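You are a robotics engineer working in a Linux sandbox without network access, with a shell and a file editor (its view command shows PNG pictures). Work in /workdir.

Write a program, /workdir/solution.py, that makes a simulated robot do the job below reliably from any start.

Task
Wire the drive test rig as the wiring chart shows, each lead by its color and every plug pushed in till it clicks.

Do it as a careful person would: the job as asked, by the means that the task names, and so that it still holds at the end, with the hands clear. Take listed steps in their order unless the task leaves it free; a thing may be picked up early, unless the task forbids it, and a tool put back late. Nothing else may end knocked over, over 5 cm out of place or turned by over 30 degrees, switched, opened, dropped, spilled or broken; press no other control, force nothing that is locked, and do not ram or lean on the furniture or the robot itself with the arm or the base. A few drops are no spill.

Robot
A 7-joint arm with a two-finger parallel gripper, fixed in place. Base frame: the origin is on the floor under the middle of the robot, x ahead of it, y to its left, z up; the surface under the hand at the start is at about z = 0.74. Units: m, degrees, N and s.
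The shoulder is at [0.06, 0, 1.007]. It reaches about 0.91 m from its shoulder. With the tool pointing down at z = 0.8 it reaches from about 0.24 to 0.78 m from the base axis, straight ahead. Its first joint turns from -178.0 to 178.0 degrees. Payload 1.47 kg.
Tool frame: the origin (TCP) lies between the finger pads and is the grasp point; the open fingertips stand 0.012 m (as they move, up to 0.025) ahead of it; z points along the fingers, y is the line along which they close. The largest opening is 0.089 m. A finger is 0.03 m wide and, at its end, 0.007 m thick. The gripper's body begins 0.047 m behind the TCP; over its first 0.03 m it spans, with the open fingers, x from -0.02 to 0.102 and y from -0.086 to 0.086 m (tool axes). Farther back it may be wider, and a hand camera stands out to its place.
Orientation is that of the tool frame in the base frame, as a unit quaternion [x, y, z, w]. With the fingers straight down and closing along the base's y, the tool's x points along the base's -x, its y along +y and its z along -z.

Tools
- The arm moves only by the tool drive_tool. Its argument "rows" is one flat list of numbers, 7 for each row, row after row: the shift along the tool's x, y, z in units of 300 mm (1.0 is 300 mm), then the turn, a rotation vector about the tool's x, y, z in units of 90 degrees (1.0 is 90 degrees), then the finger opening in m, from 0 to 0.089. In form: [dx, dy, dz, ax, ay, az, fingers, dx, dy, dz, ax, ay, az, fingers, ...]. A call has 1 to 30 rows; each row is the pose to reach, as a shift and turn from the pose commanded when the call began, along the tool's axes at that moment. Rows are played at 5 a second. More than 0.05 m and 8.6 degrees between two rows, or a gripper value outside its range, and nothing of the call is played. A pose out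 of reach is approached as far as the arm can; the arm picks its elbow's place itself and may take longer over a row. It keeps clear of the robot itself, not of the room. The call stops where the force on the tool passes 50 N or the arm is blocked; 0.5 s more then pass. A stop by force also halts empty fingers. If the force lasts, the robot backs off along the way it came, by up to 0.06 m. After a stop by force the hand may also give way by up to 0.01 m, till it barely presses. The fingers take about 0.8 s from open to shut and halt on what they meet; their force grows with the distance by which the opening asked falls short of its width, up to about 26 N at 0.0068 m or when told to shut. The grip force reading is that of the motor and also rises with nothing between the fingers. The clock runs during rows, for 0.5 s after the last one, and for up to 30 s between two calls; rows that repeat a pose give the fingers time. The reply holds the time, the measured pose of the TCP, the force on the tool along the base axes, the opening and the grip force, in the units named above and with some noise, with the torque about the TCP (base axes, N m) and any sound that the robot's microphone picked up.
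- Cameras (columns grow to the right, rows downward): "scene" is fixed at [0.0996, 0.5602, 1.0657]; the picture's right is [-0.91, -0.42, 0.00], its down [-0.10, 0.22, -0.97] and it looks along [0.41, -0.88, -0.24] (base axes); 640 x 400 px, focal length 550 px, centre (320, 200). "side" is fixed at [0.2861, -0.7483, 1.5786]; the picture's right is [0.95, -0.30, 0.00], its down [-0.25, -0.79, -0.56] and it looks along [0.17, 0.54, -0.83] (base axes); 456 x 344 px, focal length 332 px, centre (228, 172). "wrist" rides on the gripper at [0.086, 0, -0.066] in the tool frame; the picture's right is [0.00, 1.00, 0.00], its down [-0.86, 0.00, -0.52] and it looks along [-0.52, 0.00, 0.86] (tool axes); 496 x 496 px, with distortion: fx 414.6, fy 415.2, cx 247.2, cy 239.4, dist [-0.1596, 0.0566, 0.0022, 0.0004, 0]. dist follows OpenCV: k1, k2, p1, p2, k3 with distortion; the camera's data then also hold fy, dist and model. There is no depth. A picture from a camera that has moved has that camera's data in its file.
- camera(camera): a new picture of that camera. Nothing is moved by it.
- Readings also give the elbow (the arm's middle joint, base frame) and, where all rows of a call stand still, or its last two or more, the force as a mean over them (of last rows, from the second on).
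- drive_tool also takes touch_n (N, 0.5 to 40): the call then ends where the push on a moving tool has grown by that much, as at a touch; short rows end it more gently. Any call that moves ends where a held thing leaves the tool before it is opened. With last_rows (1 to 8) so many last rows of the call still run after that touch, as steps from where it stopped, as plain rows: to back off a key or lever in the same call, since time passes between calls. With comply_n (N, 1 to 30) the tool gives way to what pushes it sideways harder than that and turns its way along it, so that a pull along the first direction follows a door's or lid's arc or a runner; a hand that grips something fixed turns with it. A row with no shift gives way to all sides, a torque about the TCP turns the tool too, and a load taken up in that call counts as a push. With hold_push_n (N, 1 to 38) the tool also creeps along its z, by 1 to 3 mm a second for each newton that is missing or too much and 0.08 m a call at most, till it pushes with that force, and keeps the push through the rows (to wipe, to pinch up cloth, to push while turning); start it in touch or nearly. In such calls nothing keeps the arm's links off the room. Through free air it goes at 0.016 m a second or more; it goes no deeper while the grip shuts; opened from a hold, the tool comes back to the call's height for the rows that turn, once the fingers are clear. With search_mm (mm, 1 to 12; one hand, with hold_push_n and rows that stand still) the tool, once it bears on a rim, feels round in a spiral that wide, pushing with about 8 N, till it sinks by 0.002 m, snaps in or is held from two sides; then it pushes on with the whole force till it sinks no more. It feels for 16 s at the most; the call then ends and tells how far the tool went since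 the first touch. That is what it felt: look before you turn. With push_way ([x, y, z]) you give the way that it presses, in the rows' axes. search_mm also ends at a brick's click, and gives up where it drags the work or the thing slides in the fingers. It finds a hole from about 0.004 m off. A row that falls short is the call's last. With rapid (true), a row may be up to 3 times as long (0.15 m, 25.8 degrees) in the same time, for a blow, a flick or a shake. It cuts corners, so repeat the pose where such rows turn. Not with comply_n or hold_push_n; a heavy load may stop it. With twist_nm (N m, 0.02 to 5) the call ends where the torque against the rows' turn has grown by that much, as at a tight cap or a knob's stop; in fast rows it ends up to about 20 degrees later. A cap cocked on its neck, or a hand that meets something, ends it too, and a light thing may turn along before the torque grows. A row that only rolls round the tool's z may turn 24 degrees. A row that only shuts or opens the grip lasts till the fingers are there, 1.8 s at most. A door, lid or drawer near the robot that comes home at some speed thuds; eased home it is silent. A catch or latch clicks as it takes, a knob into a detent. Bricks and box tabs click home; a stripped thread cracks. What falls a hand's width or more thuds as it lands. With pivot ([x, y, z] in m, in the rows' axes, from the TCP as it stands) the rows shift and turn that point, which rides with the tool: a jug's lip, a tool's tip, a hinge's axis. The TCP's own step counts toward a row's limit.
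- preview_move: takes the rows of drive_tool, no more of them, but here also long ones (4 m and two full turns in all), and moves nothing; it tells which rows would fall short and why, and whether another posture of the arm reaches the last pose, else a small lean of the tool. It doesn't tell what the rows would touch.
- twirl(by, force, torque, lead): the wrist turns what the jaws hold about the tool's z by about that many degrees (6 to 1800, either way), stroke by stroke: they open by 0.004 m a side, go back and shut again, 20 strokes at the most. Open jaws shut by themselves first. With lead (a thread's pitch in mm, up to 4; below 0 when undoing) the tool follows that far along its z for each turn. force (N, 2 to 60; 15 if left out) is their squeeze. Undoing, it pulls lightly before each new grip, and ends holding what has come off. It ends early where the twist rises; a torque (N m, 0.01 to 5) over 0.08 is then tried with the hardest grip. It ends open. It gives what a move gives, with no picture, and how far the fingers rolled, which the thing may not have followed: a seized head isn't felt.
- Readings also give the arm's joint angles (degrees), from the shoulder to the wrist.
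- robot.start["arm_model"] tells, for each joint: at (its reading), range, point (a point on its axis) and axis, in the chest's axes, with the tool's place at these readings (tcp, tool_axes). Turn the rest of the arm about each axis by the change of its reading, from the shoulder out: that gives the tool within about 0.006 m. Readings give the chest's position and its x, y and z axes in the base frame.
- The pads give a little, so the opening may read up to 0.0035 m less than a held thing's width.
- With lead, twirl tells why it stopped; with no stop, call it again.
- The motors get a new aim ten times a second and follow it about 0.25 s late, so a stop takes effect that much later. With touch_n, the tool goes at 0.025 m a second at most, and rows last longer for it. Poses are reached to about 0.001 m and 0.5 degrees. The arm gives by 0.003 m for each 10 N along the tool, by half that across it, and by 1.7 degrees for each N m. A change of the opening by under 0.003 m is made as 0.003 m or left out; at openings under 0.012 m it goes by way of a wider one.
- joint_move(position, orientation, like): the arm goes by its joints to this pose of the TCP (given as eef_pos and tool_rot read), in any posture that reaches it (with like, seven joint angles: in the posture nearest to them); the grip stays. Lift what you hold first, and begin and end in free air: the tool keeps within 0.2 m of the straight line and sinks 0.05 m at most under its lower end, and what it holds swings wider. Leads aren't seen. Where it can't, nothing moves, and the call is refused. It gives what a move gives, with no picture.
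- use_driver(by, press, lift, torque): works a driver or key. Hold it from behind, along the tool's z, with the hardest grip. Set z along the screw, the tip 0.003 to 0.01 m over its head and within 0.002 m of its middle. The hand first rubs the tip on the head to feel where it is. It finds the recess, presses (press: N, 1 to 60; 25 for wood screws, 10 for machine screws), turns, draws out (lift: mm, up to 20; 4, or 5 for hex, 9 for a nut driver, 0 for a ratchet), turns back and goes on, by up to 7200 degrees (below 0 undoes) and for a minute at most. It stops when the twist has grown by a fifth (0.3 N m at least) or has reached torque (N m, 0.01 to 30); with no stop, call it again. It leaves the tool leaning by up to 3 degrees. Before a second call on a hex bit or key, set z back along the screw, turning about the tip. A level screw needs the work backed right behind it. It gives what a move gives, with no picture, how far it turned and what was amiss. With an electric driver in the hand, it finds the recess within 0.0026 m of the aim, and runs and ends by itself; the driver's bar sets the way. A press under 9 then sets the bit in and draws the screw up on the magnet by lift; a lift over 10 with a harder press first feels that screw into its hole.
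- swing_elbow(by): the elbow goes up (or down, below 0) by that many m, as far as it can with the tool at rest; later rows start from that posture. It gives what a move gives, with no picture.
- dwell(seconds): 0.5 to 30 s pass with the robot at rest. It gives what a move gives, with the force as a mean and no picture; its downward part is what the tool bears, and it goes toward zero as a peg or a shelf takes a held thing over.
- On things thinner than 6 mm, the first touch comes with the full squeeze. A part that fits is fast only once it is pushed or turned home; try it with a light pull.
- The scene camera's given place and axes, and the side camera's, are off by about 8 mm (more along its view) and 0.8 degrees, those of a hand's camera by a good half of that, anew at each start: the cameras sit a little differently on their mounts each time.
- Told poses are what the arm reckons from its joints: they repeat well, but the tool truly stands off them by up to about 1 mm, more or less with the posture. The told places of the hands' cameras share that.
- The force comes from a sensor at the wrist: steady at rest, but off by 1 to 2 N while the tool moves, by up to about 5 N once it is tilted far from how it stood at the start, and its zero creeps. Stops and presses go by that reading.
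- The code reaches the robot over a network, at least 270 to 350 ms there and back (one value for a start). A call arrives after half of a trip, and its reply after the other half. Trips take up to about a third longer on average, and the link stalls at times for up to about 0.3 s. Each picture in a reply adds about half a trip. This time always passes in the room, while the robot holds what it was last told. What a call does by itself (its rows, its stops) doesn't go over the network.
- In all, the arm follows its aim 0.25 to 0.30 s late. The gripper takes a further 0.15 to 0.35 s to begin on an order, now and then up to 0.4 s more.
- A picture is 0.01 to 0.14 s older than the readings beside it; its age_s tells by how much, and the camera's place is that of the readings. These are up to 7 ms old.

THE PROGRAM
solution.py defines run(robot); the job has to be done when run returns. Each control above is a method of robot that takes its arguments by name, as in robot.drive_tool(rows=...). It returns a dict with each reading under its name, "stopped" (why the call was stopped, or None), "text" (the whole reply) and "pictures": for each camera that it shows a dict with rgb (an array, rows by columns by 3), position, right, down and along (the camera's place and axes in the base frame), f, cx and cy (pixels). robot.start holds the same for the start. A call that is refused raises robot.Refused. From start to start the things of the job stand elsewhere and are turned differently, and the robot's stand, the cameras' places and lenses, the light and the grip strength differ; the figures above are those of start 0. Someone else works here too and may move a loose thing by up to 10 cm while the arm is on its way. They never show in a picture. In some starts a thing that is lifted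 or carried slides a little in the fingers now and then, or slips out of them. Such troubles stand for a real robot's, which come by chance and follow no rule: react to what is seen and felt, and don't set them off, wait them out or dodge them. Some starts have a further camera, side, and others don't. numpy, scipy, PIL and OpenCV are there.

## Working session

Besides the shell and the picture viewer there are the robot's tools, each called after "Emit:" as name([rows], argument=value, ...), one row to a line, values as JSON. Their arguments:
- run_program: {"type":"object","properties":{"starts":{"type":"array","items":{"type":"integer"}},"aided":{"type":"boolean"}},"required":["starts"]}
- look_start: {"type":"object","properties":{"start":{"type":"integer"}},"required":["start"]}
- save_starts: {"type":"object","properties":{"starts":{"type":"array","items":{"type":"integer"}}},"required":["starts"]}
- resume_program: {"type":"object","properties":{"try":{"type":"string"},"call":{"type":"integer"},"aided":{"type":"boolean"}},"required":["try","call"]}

Start 0 reads:
time_s: 0.0
eef_pos: [0.4419, 0.1384, 1.043]
tool_rot: [0.001, 1.0, -0.001, 0.001]
ft_force: [0.0, 0.0, 0.0]
ft_torque: [0.0, 0.0, 0.0]
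finger_gap: 0.0888
grasp_force: 0.1
joint angles: [94.1, -33.4, -58.1, 117.7, -28.3, 82.5, -135.1]
elbow: [0.1139, -0.1339, 1.267]
chest position: [0.0001, 0.0, 1.007]
chest axes: [[1.0, 0.0004, 0.0], [-0.0004, 1.0, 0.0], [0.0, 0.0, 1.0]]
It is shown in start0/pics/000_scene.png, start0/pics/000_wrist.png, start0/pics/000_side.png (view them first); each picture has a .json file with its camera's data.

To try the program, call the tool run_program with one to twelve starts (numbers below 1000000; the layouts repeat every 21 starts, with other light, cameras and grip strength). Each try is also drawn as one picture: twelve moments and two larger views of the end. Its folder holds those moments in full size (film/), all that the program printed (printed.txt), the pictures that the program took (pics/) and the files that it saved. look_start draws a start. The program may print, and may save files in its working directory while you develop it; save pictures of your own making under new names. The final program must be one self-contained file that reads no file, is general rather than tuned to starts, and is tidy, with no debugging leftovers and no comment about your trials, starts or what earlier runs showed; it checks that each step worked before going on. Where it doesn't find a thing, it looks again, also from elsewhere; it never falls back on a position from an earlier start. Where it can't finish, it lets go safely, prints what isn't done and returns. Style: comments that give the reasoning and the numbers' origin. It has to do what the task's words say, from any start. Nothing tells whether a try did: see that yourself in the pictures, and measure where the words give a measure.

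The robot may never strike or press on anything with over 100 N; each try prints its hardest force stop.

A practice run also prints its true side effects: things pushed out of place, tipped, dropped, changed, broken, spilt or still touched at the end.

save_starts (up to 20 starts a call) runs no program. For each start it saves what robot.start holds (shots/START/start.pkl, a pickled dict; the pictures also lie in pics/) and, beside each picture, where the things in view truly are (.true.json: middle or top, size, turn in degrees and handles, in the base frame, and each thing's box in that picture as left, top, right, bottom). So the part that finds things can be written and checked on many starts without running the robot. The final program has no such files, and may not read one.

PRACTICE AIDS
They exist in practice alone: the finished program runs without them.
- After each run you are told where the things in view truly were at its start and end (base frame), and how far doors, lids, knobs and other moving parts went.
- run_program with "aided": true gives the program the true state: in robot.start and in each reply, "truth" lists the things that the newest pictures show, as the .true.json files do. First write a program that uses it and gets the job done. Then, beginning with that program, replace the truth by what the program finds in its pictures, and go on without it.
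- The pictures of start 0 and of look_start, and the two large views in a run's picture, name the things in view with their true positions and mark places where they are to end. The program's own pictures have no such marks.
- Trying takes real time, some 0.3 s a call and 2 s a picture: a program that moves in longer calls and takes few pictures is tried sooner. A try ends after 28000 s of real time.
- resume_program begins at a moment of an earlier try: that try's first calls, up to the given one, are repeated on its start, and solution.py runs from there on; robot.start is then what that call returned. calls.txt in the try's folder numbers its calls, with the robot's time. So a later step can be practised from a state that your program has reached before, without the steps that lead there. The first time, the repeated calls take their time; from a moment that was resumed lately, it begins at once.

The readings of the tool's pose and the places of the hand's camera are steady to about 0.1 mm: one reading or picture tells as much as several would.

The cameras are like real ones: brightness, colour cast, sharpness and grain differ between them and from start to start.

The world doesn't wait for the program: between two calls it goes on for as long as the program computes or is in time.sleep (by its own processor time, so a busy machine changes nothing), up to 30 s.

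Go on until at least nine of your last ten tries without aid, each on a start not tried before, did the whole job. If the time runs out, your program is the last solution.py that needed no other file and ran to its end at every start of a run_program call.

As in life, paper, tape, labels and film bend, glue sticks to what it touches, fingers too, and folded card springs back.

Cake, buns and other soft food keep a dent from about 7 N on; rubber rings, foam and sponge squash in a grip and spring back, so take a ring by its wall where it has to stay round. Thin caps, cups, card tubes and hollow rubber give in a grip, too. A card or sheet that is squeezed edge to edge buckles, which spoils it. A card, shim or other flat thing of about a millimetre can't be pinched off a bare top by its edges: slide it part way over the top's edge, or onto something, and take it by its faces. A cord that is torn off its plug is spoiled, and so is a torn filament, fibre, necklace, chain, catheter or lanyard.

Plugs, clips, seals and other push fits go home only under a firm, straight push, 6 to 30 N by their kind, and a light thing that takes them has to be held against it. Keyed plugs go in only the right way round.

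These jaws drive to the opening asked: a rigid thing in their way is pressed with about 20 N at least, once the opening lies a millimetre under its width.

```bash
cd /workdir; ls -laR . | head -50; cat start0/pics/*.json; nproc; free -g; python3 -V
```

```text
.:
total 16
drwxr-xr-x  4 agent agent 4096 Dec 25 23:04 .
drwxr-xr-x 22 root  root  4096 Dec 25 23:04 ..
drwxr-xr-x  2 agent agent 4096 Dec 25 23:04 pics
drwxr-xr-x  3 agent agent 4096 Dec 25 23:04 start0

./pics:
total 8
drwxr-xr-x 2 agent agent 4096 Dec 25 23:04 .
drwxr-xr-x 4 agent agent 4096 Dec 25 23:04 ..

./start0:
total 12
drwxr-xr-x 3 agent agent 4096 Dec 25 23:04 .
drwxr-xr-x 4 agent agent 4096 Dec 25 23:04 ..
drwxr-xr-x 2 agent agent 4096 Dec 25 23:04 pics

./start0/pics:
total 992
drwxr-xr-x 2 agent agent   4096 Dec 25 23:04 .
drwxr-xr-x 3 agent agent   4096 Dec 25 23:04 ..
-rw-r--r-- 1 agent agent    197 Jan  1  1970 000_scene.json
-rw-r--r-- 1 agent agent 385358 Jan  1  1970 000_scene.png
-rw-r--r-- 1 agent agent    197 Jan  1  1970 000_side.json
-rw-r--r-- 1 agent agent 309576 Jan  1  1970 000_side.png
-rw-r--r-- 1 agent agent    274 Jan  1  1970 000_wrist.json
-rw-r--r-- 1 agent agent 294722 Jan  1  1970 000_wrist.png
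{"position": [0.0996, 0.5602, 1.0657], "right": [-0.9078, -0.4193, 0.0], "down": [-0.0998, 0.216, -0.9713], "along": [0.4073, -0.8818, -0.238], "f": 549.5, "cx": 320.0, "cy": 200.0, "age_s": 0.028}{"position": [0.2861, -0.7483, 1.5786], "right": [0.9545, -0.2982, 0.0], "down": [-0.2463, -0.7885, -0.5636], "along": [0.1681, 0.538, -0.826], "f": 331.7, "cx": 228.0, "cy": 172.0, "age_s": 0.041}{"position": [0.3552, 0.1397, 1.1097], "right": [0.0008, 1.0, -0.0009], "down": [0.8541, -0.0003, 0.5201], "along": [0.5201, -0.0011, -0.8541], "f": 414.6, "cx": 247.2, "cy": 239.4, "fy": 415.2, "dist": [-0.1596, 0.0566, 0.0022, 0.0004, 0], "model": "radial", "age_s": 0.03}2
               total        used        free      shared  buff/cache   available
Mem:               3           0           3           0           0           3
Swap:              0           0           0
Python 3.13.15
```

View /workdir/start0/pics/000_scene.png

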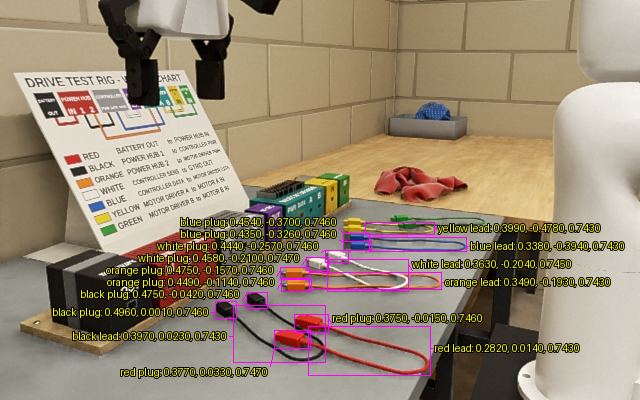

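View /workdir/start0/pics/000_wrist.png

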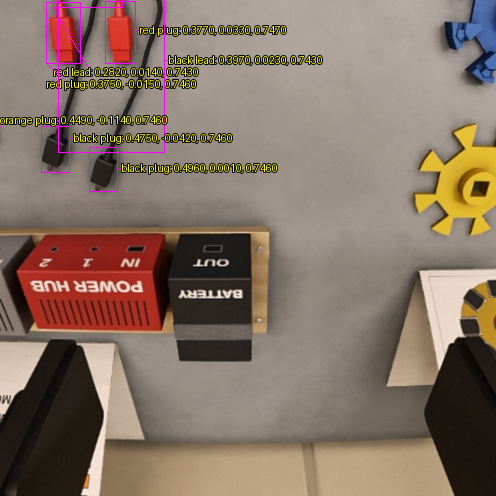

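View /workdir/start0/pics/000_side.png

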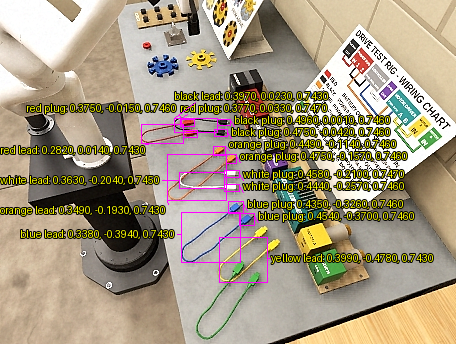

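Emit:
save_starts(starts=[0,1,2,3,4,5,6,7,8,9,10,11,12,13,14,15,16,17,18,19])

```text
shots/0: start.pkl, pics/000_scene.true.json, pics/000_wrist.true.json, pics/000_side.true.json
shots/1: start.pkl, pics/000_scene.true.json, pics/000_wrist.true.json, pics/000_side.true.json
shots/2: start.pkl, pics/000_scene.true.json, pics/000_wrist.true.json, pics/000_side.true.json
shots/3: start.pkl, pics/000_scene.true.json, pics/000_wrist.true.json, pics/000_side.true.json
shots/4: start.pkl, pics/000_scene.true.json, pics/000_wrist.true.json, pics/000_side.true.json
shots/5: start.pkl, pics/000_scene.true.json, pics/000_wrist.true.json, pics/000_side.true.json
shots/6: start.pkl, pics/000_scene.true.json, pics/000_wrist.true.json, pics/000_side.true.json
shots/7: start.pkl, pics/000_scene.true.json, pics/000_wrist.true.json, pics/000_side.true.json
shots/8: start.pkl, pics/000_scene.true.json, pics/000_wrist.true.json, pics/000_side.true.json
shots/9: start.pkl, pics/000_scene.true.json, pics/000_wrist.true.json, pics/000_side.true.json
shots/10: start.pkl, pics/000_scene.true.json, pics/000_wrist.true.json, pics/000_side.true.json
shots/11: start.pkl, pics/000_scene.true.json, pics/000_wrist.true.json, pics/000_side.true.json
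shots/12: start.pkl, pics/000_scene.true.json, pics/000_wrist.true.json, pics/000_side.true.json
shots/13: start.pkl, pics/000_scene.true.json, pics/000_wrist.true.json, pics/000_side.true.json
shots/14: start.pkl, pics/000_scene.true.json, pics/000_wrist.true.json, pics/000_side.true.json
shots/15: start.pkl, pics/000_scene.true.json, pics/000_wrist.true.json, pics/000_side.true.json
shots/16: start.pkl, pics/000_scene.true.json, pics/000_wrist.true.json, pics/000_side.true.json
shots/17: start.pkl, pics/000_scene.true.json, pics/000_wrist.true.json, pics/000_side.true.json
shots/18: start.pkl, pics/000_scene.true.json, pics/000_wrist.true.json, pics/000_side.true.json
shots/19: start.pkl, pics/000_scene.true.json, pics/000_wrist.true.json, pics/000_side.true.json
```

```bash
cd /workdir; ls shots shots/0 shots/0/*; cat shots/0/pics/*true.json; python3 -c "
import pickle
d=pickle.load(open('shots/0/start.pkl','rb'))
for k,v in d.items():
    if k!='pictures': print(k,v)
    else:
        for c,p in v.items(): print(c,{a:(b if a!='rgb' else b.shape) for a,b in p.items()})
"; pip list 2>/dev/null
```

```text
shots/0/start.pkl

shots:
0
1
10
11
12
13
14
15
16
17
18
19
2
3
4
5
6
7
8
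9

shots/0:
pics
start.pkl

shots/0/pics:
000_scene.json
000_scene.png
000_scene.true.json
000_side.json
000_side.png
000_side.true.json
000_wrist.json
000_wrist.png
000_wrist.true.json
{"time_s": 0.0, "things": [{"name": "red lead", "centre": [0.282, 0.014, 0.743], "corners": [[0.222, 0.001, 0.742], [0.354, -0.013, 0.746], [0.356, 0.034, 0.747], [0.227, 0.032, 0.742]], "top_z": 0.747, "box": [308, 326, 430, 375]}, {"name": "red plug", "centre": [0.377, 0.033, 0.747], "size": [0.017, 0.013, 0.045], "yaw": -93.0, "tilt": 88, "foot_top_z": [0.74, 0.754], "box": [274, 330, 310, 348]}, {"name": "red plug", "centre": [0.375, -0.015, 0.746], "size": [0.017, 0.013, 0.045], "yaw": -93.0, "tilt": 90, "foot_top_z": [0.74, 0.753], "box": [294, 314, 328, 332]}, {"name": "black lead", "centre": [0.397, 0.023, 0.743], "corners": [[0.336, 0.033, 0.742], [0.456, -0.033, 0.746], [0.477, 0.01, 0.746], [0.349, 0.064, 0.742]], "top_z": 0.746, "box": [233, 305, 325, 362]}, {"name": "black plug", "centre": [0.496, 0.001, 0.746], "size": [0.017, 0.013, 0.046], "yaw": -117.0, "tilt": 90, "foot_top_z": [0.74, 0.753], "box": [215, 301, 236, 318]}, {"name": "black plug", "centre": [0.475, -0.042, 0.746], "size": [0.017, 0.013, 0.046], "yaw": -117.0, "tilt": 90, "foot_top_z": [0.74, 0.753], "box": [246, 292, 267, 308]}, {"name": "orange lead", "centre": [0.349, -0.193, 0.743], "corners": [[0.262, -0.214, 0.742], [0.281, -0.249, 0.742], [0.456, -0.166, 0.746], [0.43, -0.122, 0.746]], "top_z": 0.746, "box": [309, 272, 441, 289]}, {"name": "orange plug", "centre": [0.449, -0.114, 0.746], "size": [0.017, 0.013, 0.046], "yaw": -65.0, "tilt": 90, "foot_top_z": [0.74, 0.753], "box": [281, 279, 311, 291]}, {"name": "orange plug", "centre": [0.475, -0.157, 0.746], "size": [0.017, 0.013, 0.046], "yaw": -64.0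, "tilt": 90, "foot_top_z": [0.74, 0.753], "box": [280, 267, 309, 278]}, {"name": "white lead", "centre": [0.363, -0.204, 0.745], "corners": [[0.306, -0.206, 0.749], [0.425, -0.25, 0.746], [0.439, -0.203, 0.748], [0.321, -0.169, 0.743]], "top_z": 0.749, "box": [327, 259, 408, 291]}, {"name": "white plug", "centre": [0.458, -0.21, 0.747], "size": [0.017, 0.013, 0.045], "yaw": -110.0, "tilt": 87, "foot_top_z": [0.74, 0.755], "box": [306, 257, 328, 270]}, {"name": "white plug", "centre": [0.444, -0.257, 0.746], "size": [0.017, 0.013, 0.045], "yaw": -109.0, "tilt": 90, "foot_top_z": [0.74, 0.753], "box": [325, 250, 348, 262]}, {"name": "blue lead", "centre": [0.338, -0.394, 0.743], "corners": [[0.26, -0.41, 0.742], [0.272, -0.44, 0.742], [0.433, -0.379, 0.746], [0.414, -0.335, 0.746]], "top_z": 0.746, "box": [369, 237, 466, 251]}, {"name": "blue plug", "centre": [0.435, -0.326, 0.746], "size": [0.017, 0.013, 0.049], "yaw": -67.0, "tilt": 90, "foot_top_z": [0.74, 0.753], "box": [343, 241, 371, 250]}, {"name": "blue plug", "centre": [0.454, -0.37, 0.746], "size": [0.017, 0.013, 0.049], "yaw": -67.0, "tilt": 90, "foot_top_z": [0.74, 0.753], "box": [343, 233, 369, 241]}, {"name": "yellow lead", "centre": [0.399, -0.478, 0.743], "corners": [[0.34, -0.49, 0.742], [0.351, -0.516, 0.742], [0.476, -0.472, 0.746], [0.457, -0.428, 0.746]], "top_z": 0.746, "box": [365, 222, 434, 234]}]}{"time_s": 0.0, "things": [{"name": "red lead", "centre": [0.282, 0.014, 0.743], "corners": [[0.222, 0.001, 0.742], [0.354, -0.013, 0.746], [0.356, 0.034, 0.747], [0.227, 0.032, 0.742]], "top_z": 0.747, "box": [141, 124, 183, 143]}, {"name": "red plug", "centre": [0.377, 0.033, 0.747], "size": [0.017, 0.013, 0.045], "yaw": -93.0, "tilt": 88, "foot_top_z": [0.74, 0.754], "box": [180, 119, 194, 126]}, {"name":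 "red plug", "centre": [0.375, -0.015, 0.746], "size": [0.017, 0.013, 0.045], "yaw": -93.0, "tilt": 90, "foot_top_z": [0.74, 0.753], "box": [183, 130, 197, 137]}, {"name": "black lead", "centre": [0.397, 0.023, 0.743], "corners": [[0.336, 0.033, 0.742], [0.456, -0.033, 0.746], [0.477, 0.01, 0.746], [0.349, 0.064, 0.742]], "top_z": 0.746, "box": [174, 118, 217, 132]}, {"name": "black plug", "centre": [0.496, 0.001, 0.746], "size": [0.017, 0.013, 0.046], "yaw": -117.0, "tilt": 90, "foot_top_z": [0.74, 0.753], "box": [217, 119, 230, 125]}, {"name": "black plug", "centre": [0.475, -0.042, 0.746], "size": [0.017, 0.013, 0.046], "yaw": -117.0, "tilt": 90, "foot_top_z": [0.74, 0.753], "box": [214, 129, 227, 136]}, {"name": "orange lead", "centre": [0.349, -0.193, 0.743], "corners": [[0.262, -0.214, 0.742], [0.281, -0.249, 0.742], [0.456, -0.166, 0.746], [0.43, -0.122, 0.746]], "top_z": 0.746, "box": [167, 154, 226, 200]}, {"name": "orange plug", "centre": [0.449, -0.114, 0.746], "size": [0.017, 0.013, 0.046], "yaw": -65.0, "tilt": 90, "foot_top_z": [0.74, 0.753], "box": [213, 146, 225, 155]}, {"name": "orange plug", "centre": [0.475, -0.157, 0.746], "size": [0.017, 0.013, 0.046], "yaw": -64.0, "tilt": 90, "foot_top_z": [0.74, 0.753], "box": [226, 154, 236, 163]}, {"name": "white lead", "centre": [0.363, -0.204, 0.745], "corners": [[0.306, -0.206, 0.749], [0.425, -0.25, 0.746], [0.439, -0.203, 0.748], [0.321, -0.169, 0.743]], "top_z": 0.749, "box": [179, 172, 224, 188]}, {"name": "white plug", "centre": [0.458, -0.21, 0.747], "size": [0.017, 0.013, 0.045], "yaw": -110.0, "tilt": 87, "foot_top_z": [0.74, 0.755], "box": [224, 170, 239, 177]}, {"name": "white plug", "centre": [0.444, -0.257, 0.746], "size": [0.017, 0.013, 0.045], "yaw": -109.0, "tilt": 90, "foot_top_z": [0.74, 0.753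], "box": [224, 184, 239, 191]}, {"name": "blue lead", "centre": [0.338, -0.394, 0.743], "corners": [[0.26, -0.41, 0.742], [0.272, -0.44, 0.742], [0.433, -0.379, 0.746], [0.414, -0.335, 0.746]], "top_z": 0.746, "box": [181, 212, 240, 262]}, {"name": "blue plug", "centre": [0.435, -0.326, 0.746], "size": [0.017, 0.013, 0.049], "yaw": -67.0, "tilt": 90, "foot_top_z": [0.74, 0.753], "box": [228, 201, 243, 213]}, {"name": "blue plug", "centre": [0.454, -0.37, 0.746], "size": [0.017, 0.013, 0.049], "yaw": -67.0, "tilt": 90, "foot_top_z": [0.74, 0.753], "box": [239, 213, 254, 225]}, {"name": "yellow lead", "centre": [0.399, -0.478, 0.743], "corners": [[0.34, -0.49, 0.742], [0.351, -0.516, 0.742], [0.476, -0.472, 0.746], [0.457, -0.428, 0.746]], "top_z": 0.746, "box": [219, 237, 267, 282]}]}{"time_s": 0.0, "things": [{"name": "red lead", "centre": [0.282, 0.014, 0.743], "corners": [[0.222, 0.001, 0.742], [0.354, -0.013, 0.746], [0.356, 0.034, 0.747], [0.227, 0.032, 0.742]], "top_z": 0.747, "box": [53, -24, 122, 7]}, {"name": "red plug", "centre": [0.377, 0.033, 0.747], "size": [0.017, 0.013, 0.045], "yaw": -93.0, "tilt": 88, "foot_top_z": [0.74, 0.754], "box": [105, 1, 135, 63]}, {"name": "red plug", "centre": [0.375, -0.015, 0.746], "size": [0.017, 0.013, 0.045], "yaw": -93.0, "tilt": 90, "foot_top_z": [0.74, 0.753], "box": [46, 2, 80, 63]}, {"name": "black lead", "centre": [0.397, 0.023, 0.743], "corners": [[0.336, 0.033, 0.742], [0.456, -0.033, 0.746], [0.477, 0.01, 0.746], [0.349, 0.064, 0.742]], "top_z": 0.746, "box": [58, -26, 164, 152]}, {"name": "black plug", "centre": [0.496, 0.001, 0.746], "size": [0.017, 0.013, 0.046], "yaw": -117.0, "tilt": 90, "foot_top_z": [0.74, 0.753], "box": [89, 147, 117, 191]}, {"name": "black plug", "centre": [0.475, -0.042, 0.746], "size":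 [0.017, 0.013, 0.046], "yaw": -117.0, "tilt": 90, "foot_top_z": [0.74, 0.753], "box": [41, 126, 69, 172]}, {"name": "orange lead", "centre": [0.349, -0.193, 0.743], "corners": [[0.262, -0.214, 0.742], [0.281, -0.249, 0.742], [0.456, -0.166, 0.746], [0.43, -0.122, 0.746]], "top_z": 0.746}, {"name": "orange plug", "centre": [0.449, -0.114, 0.746], "size": [0.017, 0.013, 0.046], "yaw": -65.0, "tilt": 90, "foot_top_z": [0.74, 0.753], "box": [-18, 116, -4, 149]}, {"name": "orange plug", "centre": [0.475, -0.157, 0.746], "size": [0.017, 0.013, 0.046], "yaw": -64.0, "tilt": 90, "foot_top_z": [0.74, 0.753]}, {"name": "white lead", "centre": [0.363, -0.204, 0.745], "corners": [[0.306, -0.206, 0.749], [0.425, -0.25, 0.746], [0.439, -0.203, 0.748], [0.321, -0.169, 0.743]], "top_z": 0.749}, {"name": "white plug", "centre": [0.458, -0.21, 0.747], "size": [0.017, 0.013, 0.045], "yaw": -110.0, "tilt": 87, "foot_top_z": [0.74, 0.755]}, {"name": "white plug", "centre": [0.444, -0.257, 0.746], "size": [0.017, 0.013, 0.045], "yaw": -109.0, "tilt": 90, "foot_top_z": [0.74, 0.753]}, {"name": "blue lead", "centre": [0.338, -0.394, 0.743], "corners": [[0.26, -0.41, 0.742], [0.272, -0.44, 0.742], [0.433, -0.379, 0.746], [0.414, -0.335, 0.746]], "top_z": 0.746}, {"name": "blue plug", "centre": [0.435, -0.326, 0.746], "size": [0.017, 0.013, 0.049], "yaw": -67.0, "tilt": 90, "foot_top_z": [0.74, 0.753]}, {"name": "blue plug", "centre": [0.454, -0.37, 0.746], "size": [0.017, 0.013, 0.049], "yaw": -67.0, "tilt": 90, "foot_top_z": [0.74, 0.753]}, {"name": "yellow lead", "centre": [0.399, -0.478, 0.743], "corners": [[0.34, -0.49, 0.742], [0.351, -0.516, 0.742], [0.476, -0.472, 0.746], [0.457, -0.428, 0.746]], "top_z": 0.746}]}stopped None
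text time_s: 0.0
eef_pos: [0.4419, 0.1384, 1.043]
tool_rot: [0.001, 1.0, -0.001, 0.001]
ft_force: [0.0, 0.0, 0.0]
ft_torque: [0.0, 0.0, 0.0]
finger_gap: 0.0888
grasp_force: 0.1
joint angles: [94.1, -33.4, -58.1, 117.7, -28.3, 82.5, -135.1]
elbow: [0.1139, -0.1339, 1.267]
chest position: [0.0001, 0.0, 1.007]
chest axes: [[1.0, 0.0004, 0.0], [-0.0004, 1.0, 0.0], [0.0, 0.0, 1.0]]
time_s 0.0
eef_pos [0.4419, 0.1384, 1.043]
tool_rot [0.001, 1.0, -0.001, 0.001]
ft_force [0.0, 0.0, 0.0]
ft_torque [0.0, 0.0, 0.0]
finger_gap 0.0888
grasp_force 0.1
joint angles [94.1, -33.4, -58.1, 117.7, -28.3, 82.5, -135.1]
elbow [0.1139, -0.1339, 1.267]
chest position [0.0001, 0.0, 1.007]
chest axes [[1.0, 0.0004, 0.0], [-0.0004, 1.0, 0.0], [0.0, 0.0, 1.0]]
scene {'position': array([0.0996, 0.5602, 1.0657]), 'right': array([-0.9078, -0.4193,  0.    ]), 'down': array([-0.0998,  0.216 , -0.9713]), 'along': array([ 0.4073, -0.8818, -0.238 ]), 'f': 549.5, 'cx': 320.0, 'cy': 200.0, 'age_s': 0.028, 'rgb': (400, 640, 3)}
wrist {'position': array([0.3552, 0.1397, 1.1097]), 'right': array([ 8.e-04,  1.e+00, -9.e-04]), 'down': array([ 8.541e-01, -3.000e-04,  5.201e-01]), 'along': array([ 0.5201, -0.0011, -0.8541]), 'f': 414.6, 'cx': 247.2, 'cy': 239.4, 'fy': 415.2, 'dist': array([-0.1596,  0.0566,  0.0022,  0.0004,  0.    ]), 'model': 'radial', 'age_s': 0.03, 'rgb': (496, 496, 3)}
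side {'position': array([ 0.2861, -0.7483,  1.5786]), 'right': array([ 0.9545, -0.2982,  0.    ]), 'down': array([-0.2463, -0.7885, -0.5636]), 'along': array([ 0.1681,  0.538 , -0.826 ]), 'f': 331.7, 'cx': 228.0, 'cy': 172.0, 'age_s': 0.041, 'rgb': (344, 456, 3)}
arm_model {'at': [94.12, -33.37, -58.12, 117.68, -28.25, 82.46, -135.09], 'range': [[-175.0, 175.0], [-116.0, 118.0], [-175.0, 175.0], [-3.0, 181.0], [-175.0, 175.0], [-95.0, 178.0], [-175.0, 175.0]], 'point': [[0.06, 0.0, 0.0], [0.06, 0.0, 0.0], [0.0716, -0.1608, 0.2447], [0.1144, -0.1345, 0.2599], [0.3874, 0.0851, 0.2829], [0.3874, 0.0851, 0.2829], [0.4416, 0.1385, 0.186]], 'axis': [[0.0, 0.0, 1.0], [-0.9974, -0.0718, 0.0], [0.0395, -0.5486, 0.8351], [-0.5777, 0.6694, 0.4671], [0.7037, 0.6984, -0.1307], [-0.7047, 0.7095, -0.0025], [0.0021, -0.0015, -1.0]], 'slides': [False, False, False, False, False, False, False], 'tcp': [0.4419, 0.1383, 0.0362], 'tool_axes': [[-1.0, 0.0019, -0.0021], [0.0019, 1.0, -0.0015], [0.0021, -0.0015, -1.0]]}
```

```bash
cd /workdir; mkdir -p v; python3 -c "
import pickle,cv2,numpy as np
from PIL import Image
D=[pickle.load(open(f'shots/{i}/start.pkl','rb')) for i in range(20)]
for i,d in enumerate(D):
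    print(i,d['eef_pos'],d['tool_rot'],d['joint angles'],d['chest position'],[(c,p['rgb'].shape[:2],round(p['f']),np.round(p['position'],2).tolist()) for c,p in d['pictures'].items()])
for k in range(0,20,6):
    ims=[cv2.resize(d['pictures']['scene']['rgb'],(640,400)) for d in D[k:k+6]]
    while len(ims)<6: ims.append(ims[0]*0)
    Image.fromarray(np.vstack([np.hstack(ims[j:j+2]) for j in (0,2,4)])).save(f'v/scene{k}.png')
ims=[cv2.resize(d['pictures']['wrist']['rgb'],(330,330)) for d in D]
Image.fromarray(np.vstack([np.hstack(ims[j:j+5]) for j in (0,5,10,15)])).save(f'v/wrist.png')
ims=[cv2.resize(d['pictures']['side']['rgb'],(456,344)) for d in D]
Image.fromarray(np.vstack([np.hstack(ims[j:j+4]) for j in (0,4,8)])).save(f'v/side.png')
"
```

```text
0 [0.4419, 0.1384, 1.043] [0.001, 1.0, -0.001, 0.001] [94.1, -33.4, -58.1, 117.7, -28.3, 82.5, -135.1] [0.0001, 0.0, 1.007] [('scene', (400, 640), 550, [0.1, 0.56, 1.07]), ('wrist', (496, 496), 415, [0.36, 0.14, 1.11]), ('side', (344, 456), 332, [0.29, -0.75, 1.58])]
1 [0.3305, 0.3792, 1.0319] [0.0, 1.0, 0.0, 0.0] [53.5, -2.5, 1.0, 109.1, 0.0, 73.4, -125.5] [0.0, -0.0, 1.007] [('scene', (400, 640), 521, [0.19, -0.77, 1.09]), ('wrist', (496, 496), 415, [0.24, 0.38, 1.1]), ('side', (344, 456), 370, [0.42, 0.64, 1.58])]
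2 [0.4136, -0.1817, 1.0623] [0.0, 1.0, 0.0, 0.0] [-43.3, -16.4, 13.8, 117.6, 4.0, 78.3, 149.2] [0.0, 0.0001, 1.0073] [('scene', (400, 640), 546, [-0.02, -0.52, 1.15]), ('wrist', (496, 496), 415, [0.33, -0.18, 1.13]), ('side', (344, 456), 395, [0.1, 0.76, 1.37])]
3 [0.2066, 0.394, 1.0758] [-0.001, 1.0, 0.0, -0.001] [68.4, -11.4, 1.0, 111.1, 0.3, 80.3, -110.7] [0.0, -0.0001, 1.0071] [('scene', (400, 640), 510, [0.32, -0.63, 1.04]), ('wrist', (496, 496), 415, [0.12, 0.39, 1.14]), ('side', (344, 456), 339, [0.24, -0.27, 1.6])]
4 [0.3543, -0.3163, 0.9865] [0.0, 1.0, 0.0, 0.001] [-45.9, -7.9, -1.1, 122.3, -0.1, 65.5, 133.0] [-0.0001, 0.0, 1.0072] [('scene', (400, 640), 496, [-0.31, -0.59, 1.16]), ('wrist', (496, 496), 415, [0.27, -0.32, 1.05]), ('side', (344, 456), 388, [0.53, 0.42, 1.42])]
5 [0.4973, -0.0276, 1.0184] [-0.001, 1.0, 0.002, 0.0] [85.2, -38.2, -70.0, 114.5, -35.7, 82.3, -154.5] [-0.0001, 0.0001, 1.0071] [('scene', (400, 640), 359, [0.26, 0.35, 1.76]), ('wrist', (496, 496), 415, [0.41, -0.03, 1.08]), ('side', (344, 456), 473, [-0.19, 1.04, 2.16])]
6 [0.4891, -0.0434, 1.0272] [0.0, 1.0, 0.0, 0.0] [82.2, -39.5, -67.7, 114.5, -36.3, 84.3, -155.6] [-0.0, -0.0001, 1.0071] [('scene', (400, 640), 514, [-0.29, -0.71, 1.18]), ('wrist', (496, 496), 415, [0.4, -0.04, 1.09]), ('side', (344, 456), 473, [0.77, 0.93, 1.94])]
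7 [0.4603, -0.0516, 1.0589] [-0.001, 1.0, 0.0, 0.0] [-93.8, -45.9, 59.8, 114.2, 38.4, 92.5, 138.2] [0.0002, -0.0, 1.0072] [('scene', (400, 640), 523, [0.21, -0.73, 1.11]), ('wrist', (496, 496), 415, [0.37, -0.05, 1.13]), ('side', (344, 456), 391, [0.29, 0.68, 1.49])]
8 [0.4738, -0.2025, 1.0426] [-0.001, 1.0, 0.0, 0.0] [-28.0, -3.6, 1.8, 108.5, 0.1, 75.1, 153.8] [0.0, -0.0, 1.0072] [('scene', (400, 640), 529, [0.15, 0.83, 1.39]), ('wrist', (496, 496), 415, [0.39, -0.2, 1.11]), ('side', (344, 456), 473, [-0.03, -0.41, 1.39])]
9 [0.4574, 0.0732, 1.0813] [0.0, 1.0, -0.002, 0.001] [91.1, -38.0, -57.8, 111.2, -31.6, 91.2, -141.0] [0.0001, -0.0, 1.0069] [('scene', (400, 640), 502, [0.23, -0.7, 1.18]), ('wrist', (496, 496), 415, [0.37, 0.07, 1.15]), ('side', (344, 456), 396, [0.09, 0.68, 1.45])]
10 [0.4755, 0.2433, 0.989] [0.0, 1.0, 0.0, 0.0] [23.2, 1.5, 7.2, 111.6, -0.2, 66.9, -149.5] [0.0, -0.0, 1.0071] [('scene', (400, 640), 546, [0.03, -0.57, 1.21]), ('wrist', (496, 496), 415, [0.39, 0.24, 1.06]), ('side', (344, 456), 473, [0.02, -0.55, 1.83])]
11 [0.3044, 0.3874, 1.0154] [0.0, 1.0, 0.0, 0.0] [57.3, -3.7, 0.5, 113.1, 0.0, 70.7, -122.3] [-0.0001, 0.0, 1.0068] [('scene', (400, 640), 528, [0.08, -0.62, 1.17]), ('wrist', (496, 496), 415, [0.22, 0.39, 1.08]), ('side', (344, 456), 377, [0.4, 0.73, 1.54])]
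12 [0.4061, 0.3466, 1.0539] [0.0, 1.0, 0.0, 0.0] [43.5, 2.0, 1.6, 100.3, -0.1, 77.7, -134.9] [-0.0, -0.0001, 1.0071] [('scene', (400, 640), 550, [-0.12, -0.59, 1.15]), ('wrist', (496, 496), 415, [0.32, 0.35, 1.12]), ('side', (344, 456), 473, [-0.45, -0.97, 1.82])]
13 [0.1793, -0.3224, 1.0493] [0.0, 1.0, 0.0, 0.001] [-70.1, -26.5, 0.3, 128.6, 0.2, 77.8, 110.1] [-0.0002, 0.0, 1.007] [('scene', (400, 640), 531, [0.6, 0.45, 1.35]), ('wrist', (496, 496), 415, [0.09, -0.32, 1.12]), ('side', (344, 456), 390, [-0.2, -0.7, 1.35])]
14 [0.4443, -0.1305, 1.0067] [-0.002, 1.0, -0.001, 0.0] [-103.5, -46.0, 63.9, 121.6, 40.4, 84.5, 126.6] [0.0002, 0.0001, 1.0069] [('scene', (400, 640), 550, [-0.1, 0.81, 1.22]), ('wrist', (496, 496), 415, [0.36, -0.13, 1.07]), ('side', (344, 456), 473, [-0.21, 1.29, 1.93])]
15 [0.4535, 0.0917, 1.0633] [0.0, 1.0, 0.001, 0.0] [93.2, -38.7, -58.7, 114.2, -32.2, 88.6, -137.9] [0.0001, -0.0001, 1.0071] [('scene', (400, 640), 420, [0.29, 0.29, 1.77]), ('wrist', (496, 496), 415, [0.37, 0.09, 1.13]), ('side', (344, 456), 408, [0.25, 0.94, 1.36])]
16 [0.2668, 0.2901, 1.0074] [0.0, 1.0, -0.001, 0.0] [53.4, -23.3, 1.0, 133.1, 0.4, 70.3, -125.9] [0.0, 0.0002, 1.007] [('scene', (400, 640), 503, [0.13, -0.57, 1.16]), ('wrist', (496, 496), 415, [0.18, 0.29, 1.07]), ('side', (344, 456), 374, [0.07, 0.81, 1.44])]
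17 [0.4767, -0.2375, 0.9897] [0.002, 1.0, 0.001, 0.0] [-25.8, 1.1, -3.9, 111.9, 0.2, 67.1, 150.4] [-0.0, 0.0001, 1.0072] [('scene', (400, 640), 550, [0.48, -0.33, 2.14]), ('wrist', (496, 496), 415, [0.39, -0.24, 1.06]), ('side', (344, 456), 411, [-0.12, -0.42, 1.59])]
18 [0.4378, -0.1509, 1.0007] [-0.001, 1.0, 0.0, 0.0] [-106.3, -45.4, 64.6, 122.3, 40.4, 83.3, 123.9] [-0.0001, -0.0, 1.007] [('scene', (400, 640), 550, [0.13, 0.77, 1.04]), ('wrist', (496, 496), 415, [0.35, -0.15, 1.07]), ('side', (344, 456), 415, [0.26, 0.48, 1.6])]
19 [0.2862, 0.3102, 1.0778] [0.0, 1.0, 0.0, 0.0] [52.8, -18.4, 0.8, 117.4, 0.3, 81.0, -126.4] [0.0002, 0.0001, 1.0071] [('scene', (400, 640), 503, [0.3, -0.65, 1.09]), ('wrist', (496, 496), 415, [0.2, 0.31, 1.14]), ('side', (344, 456), 394, [0.21, 0.79, 1.46])]
```

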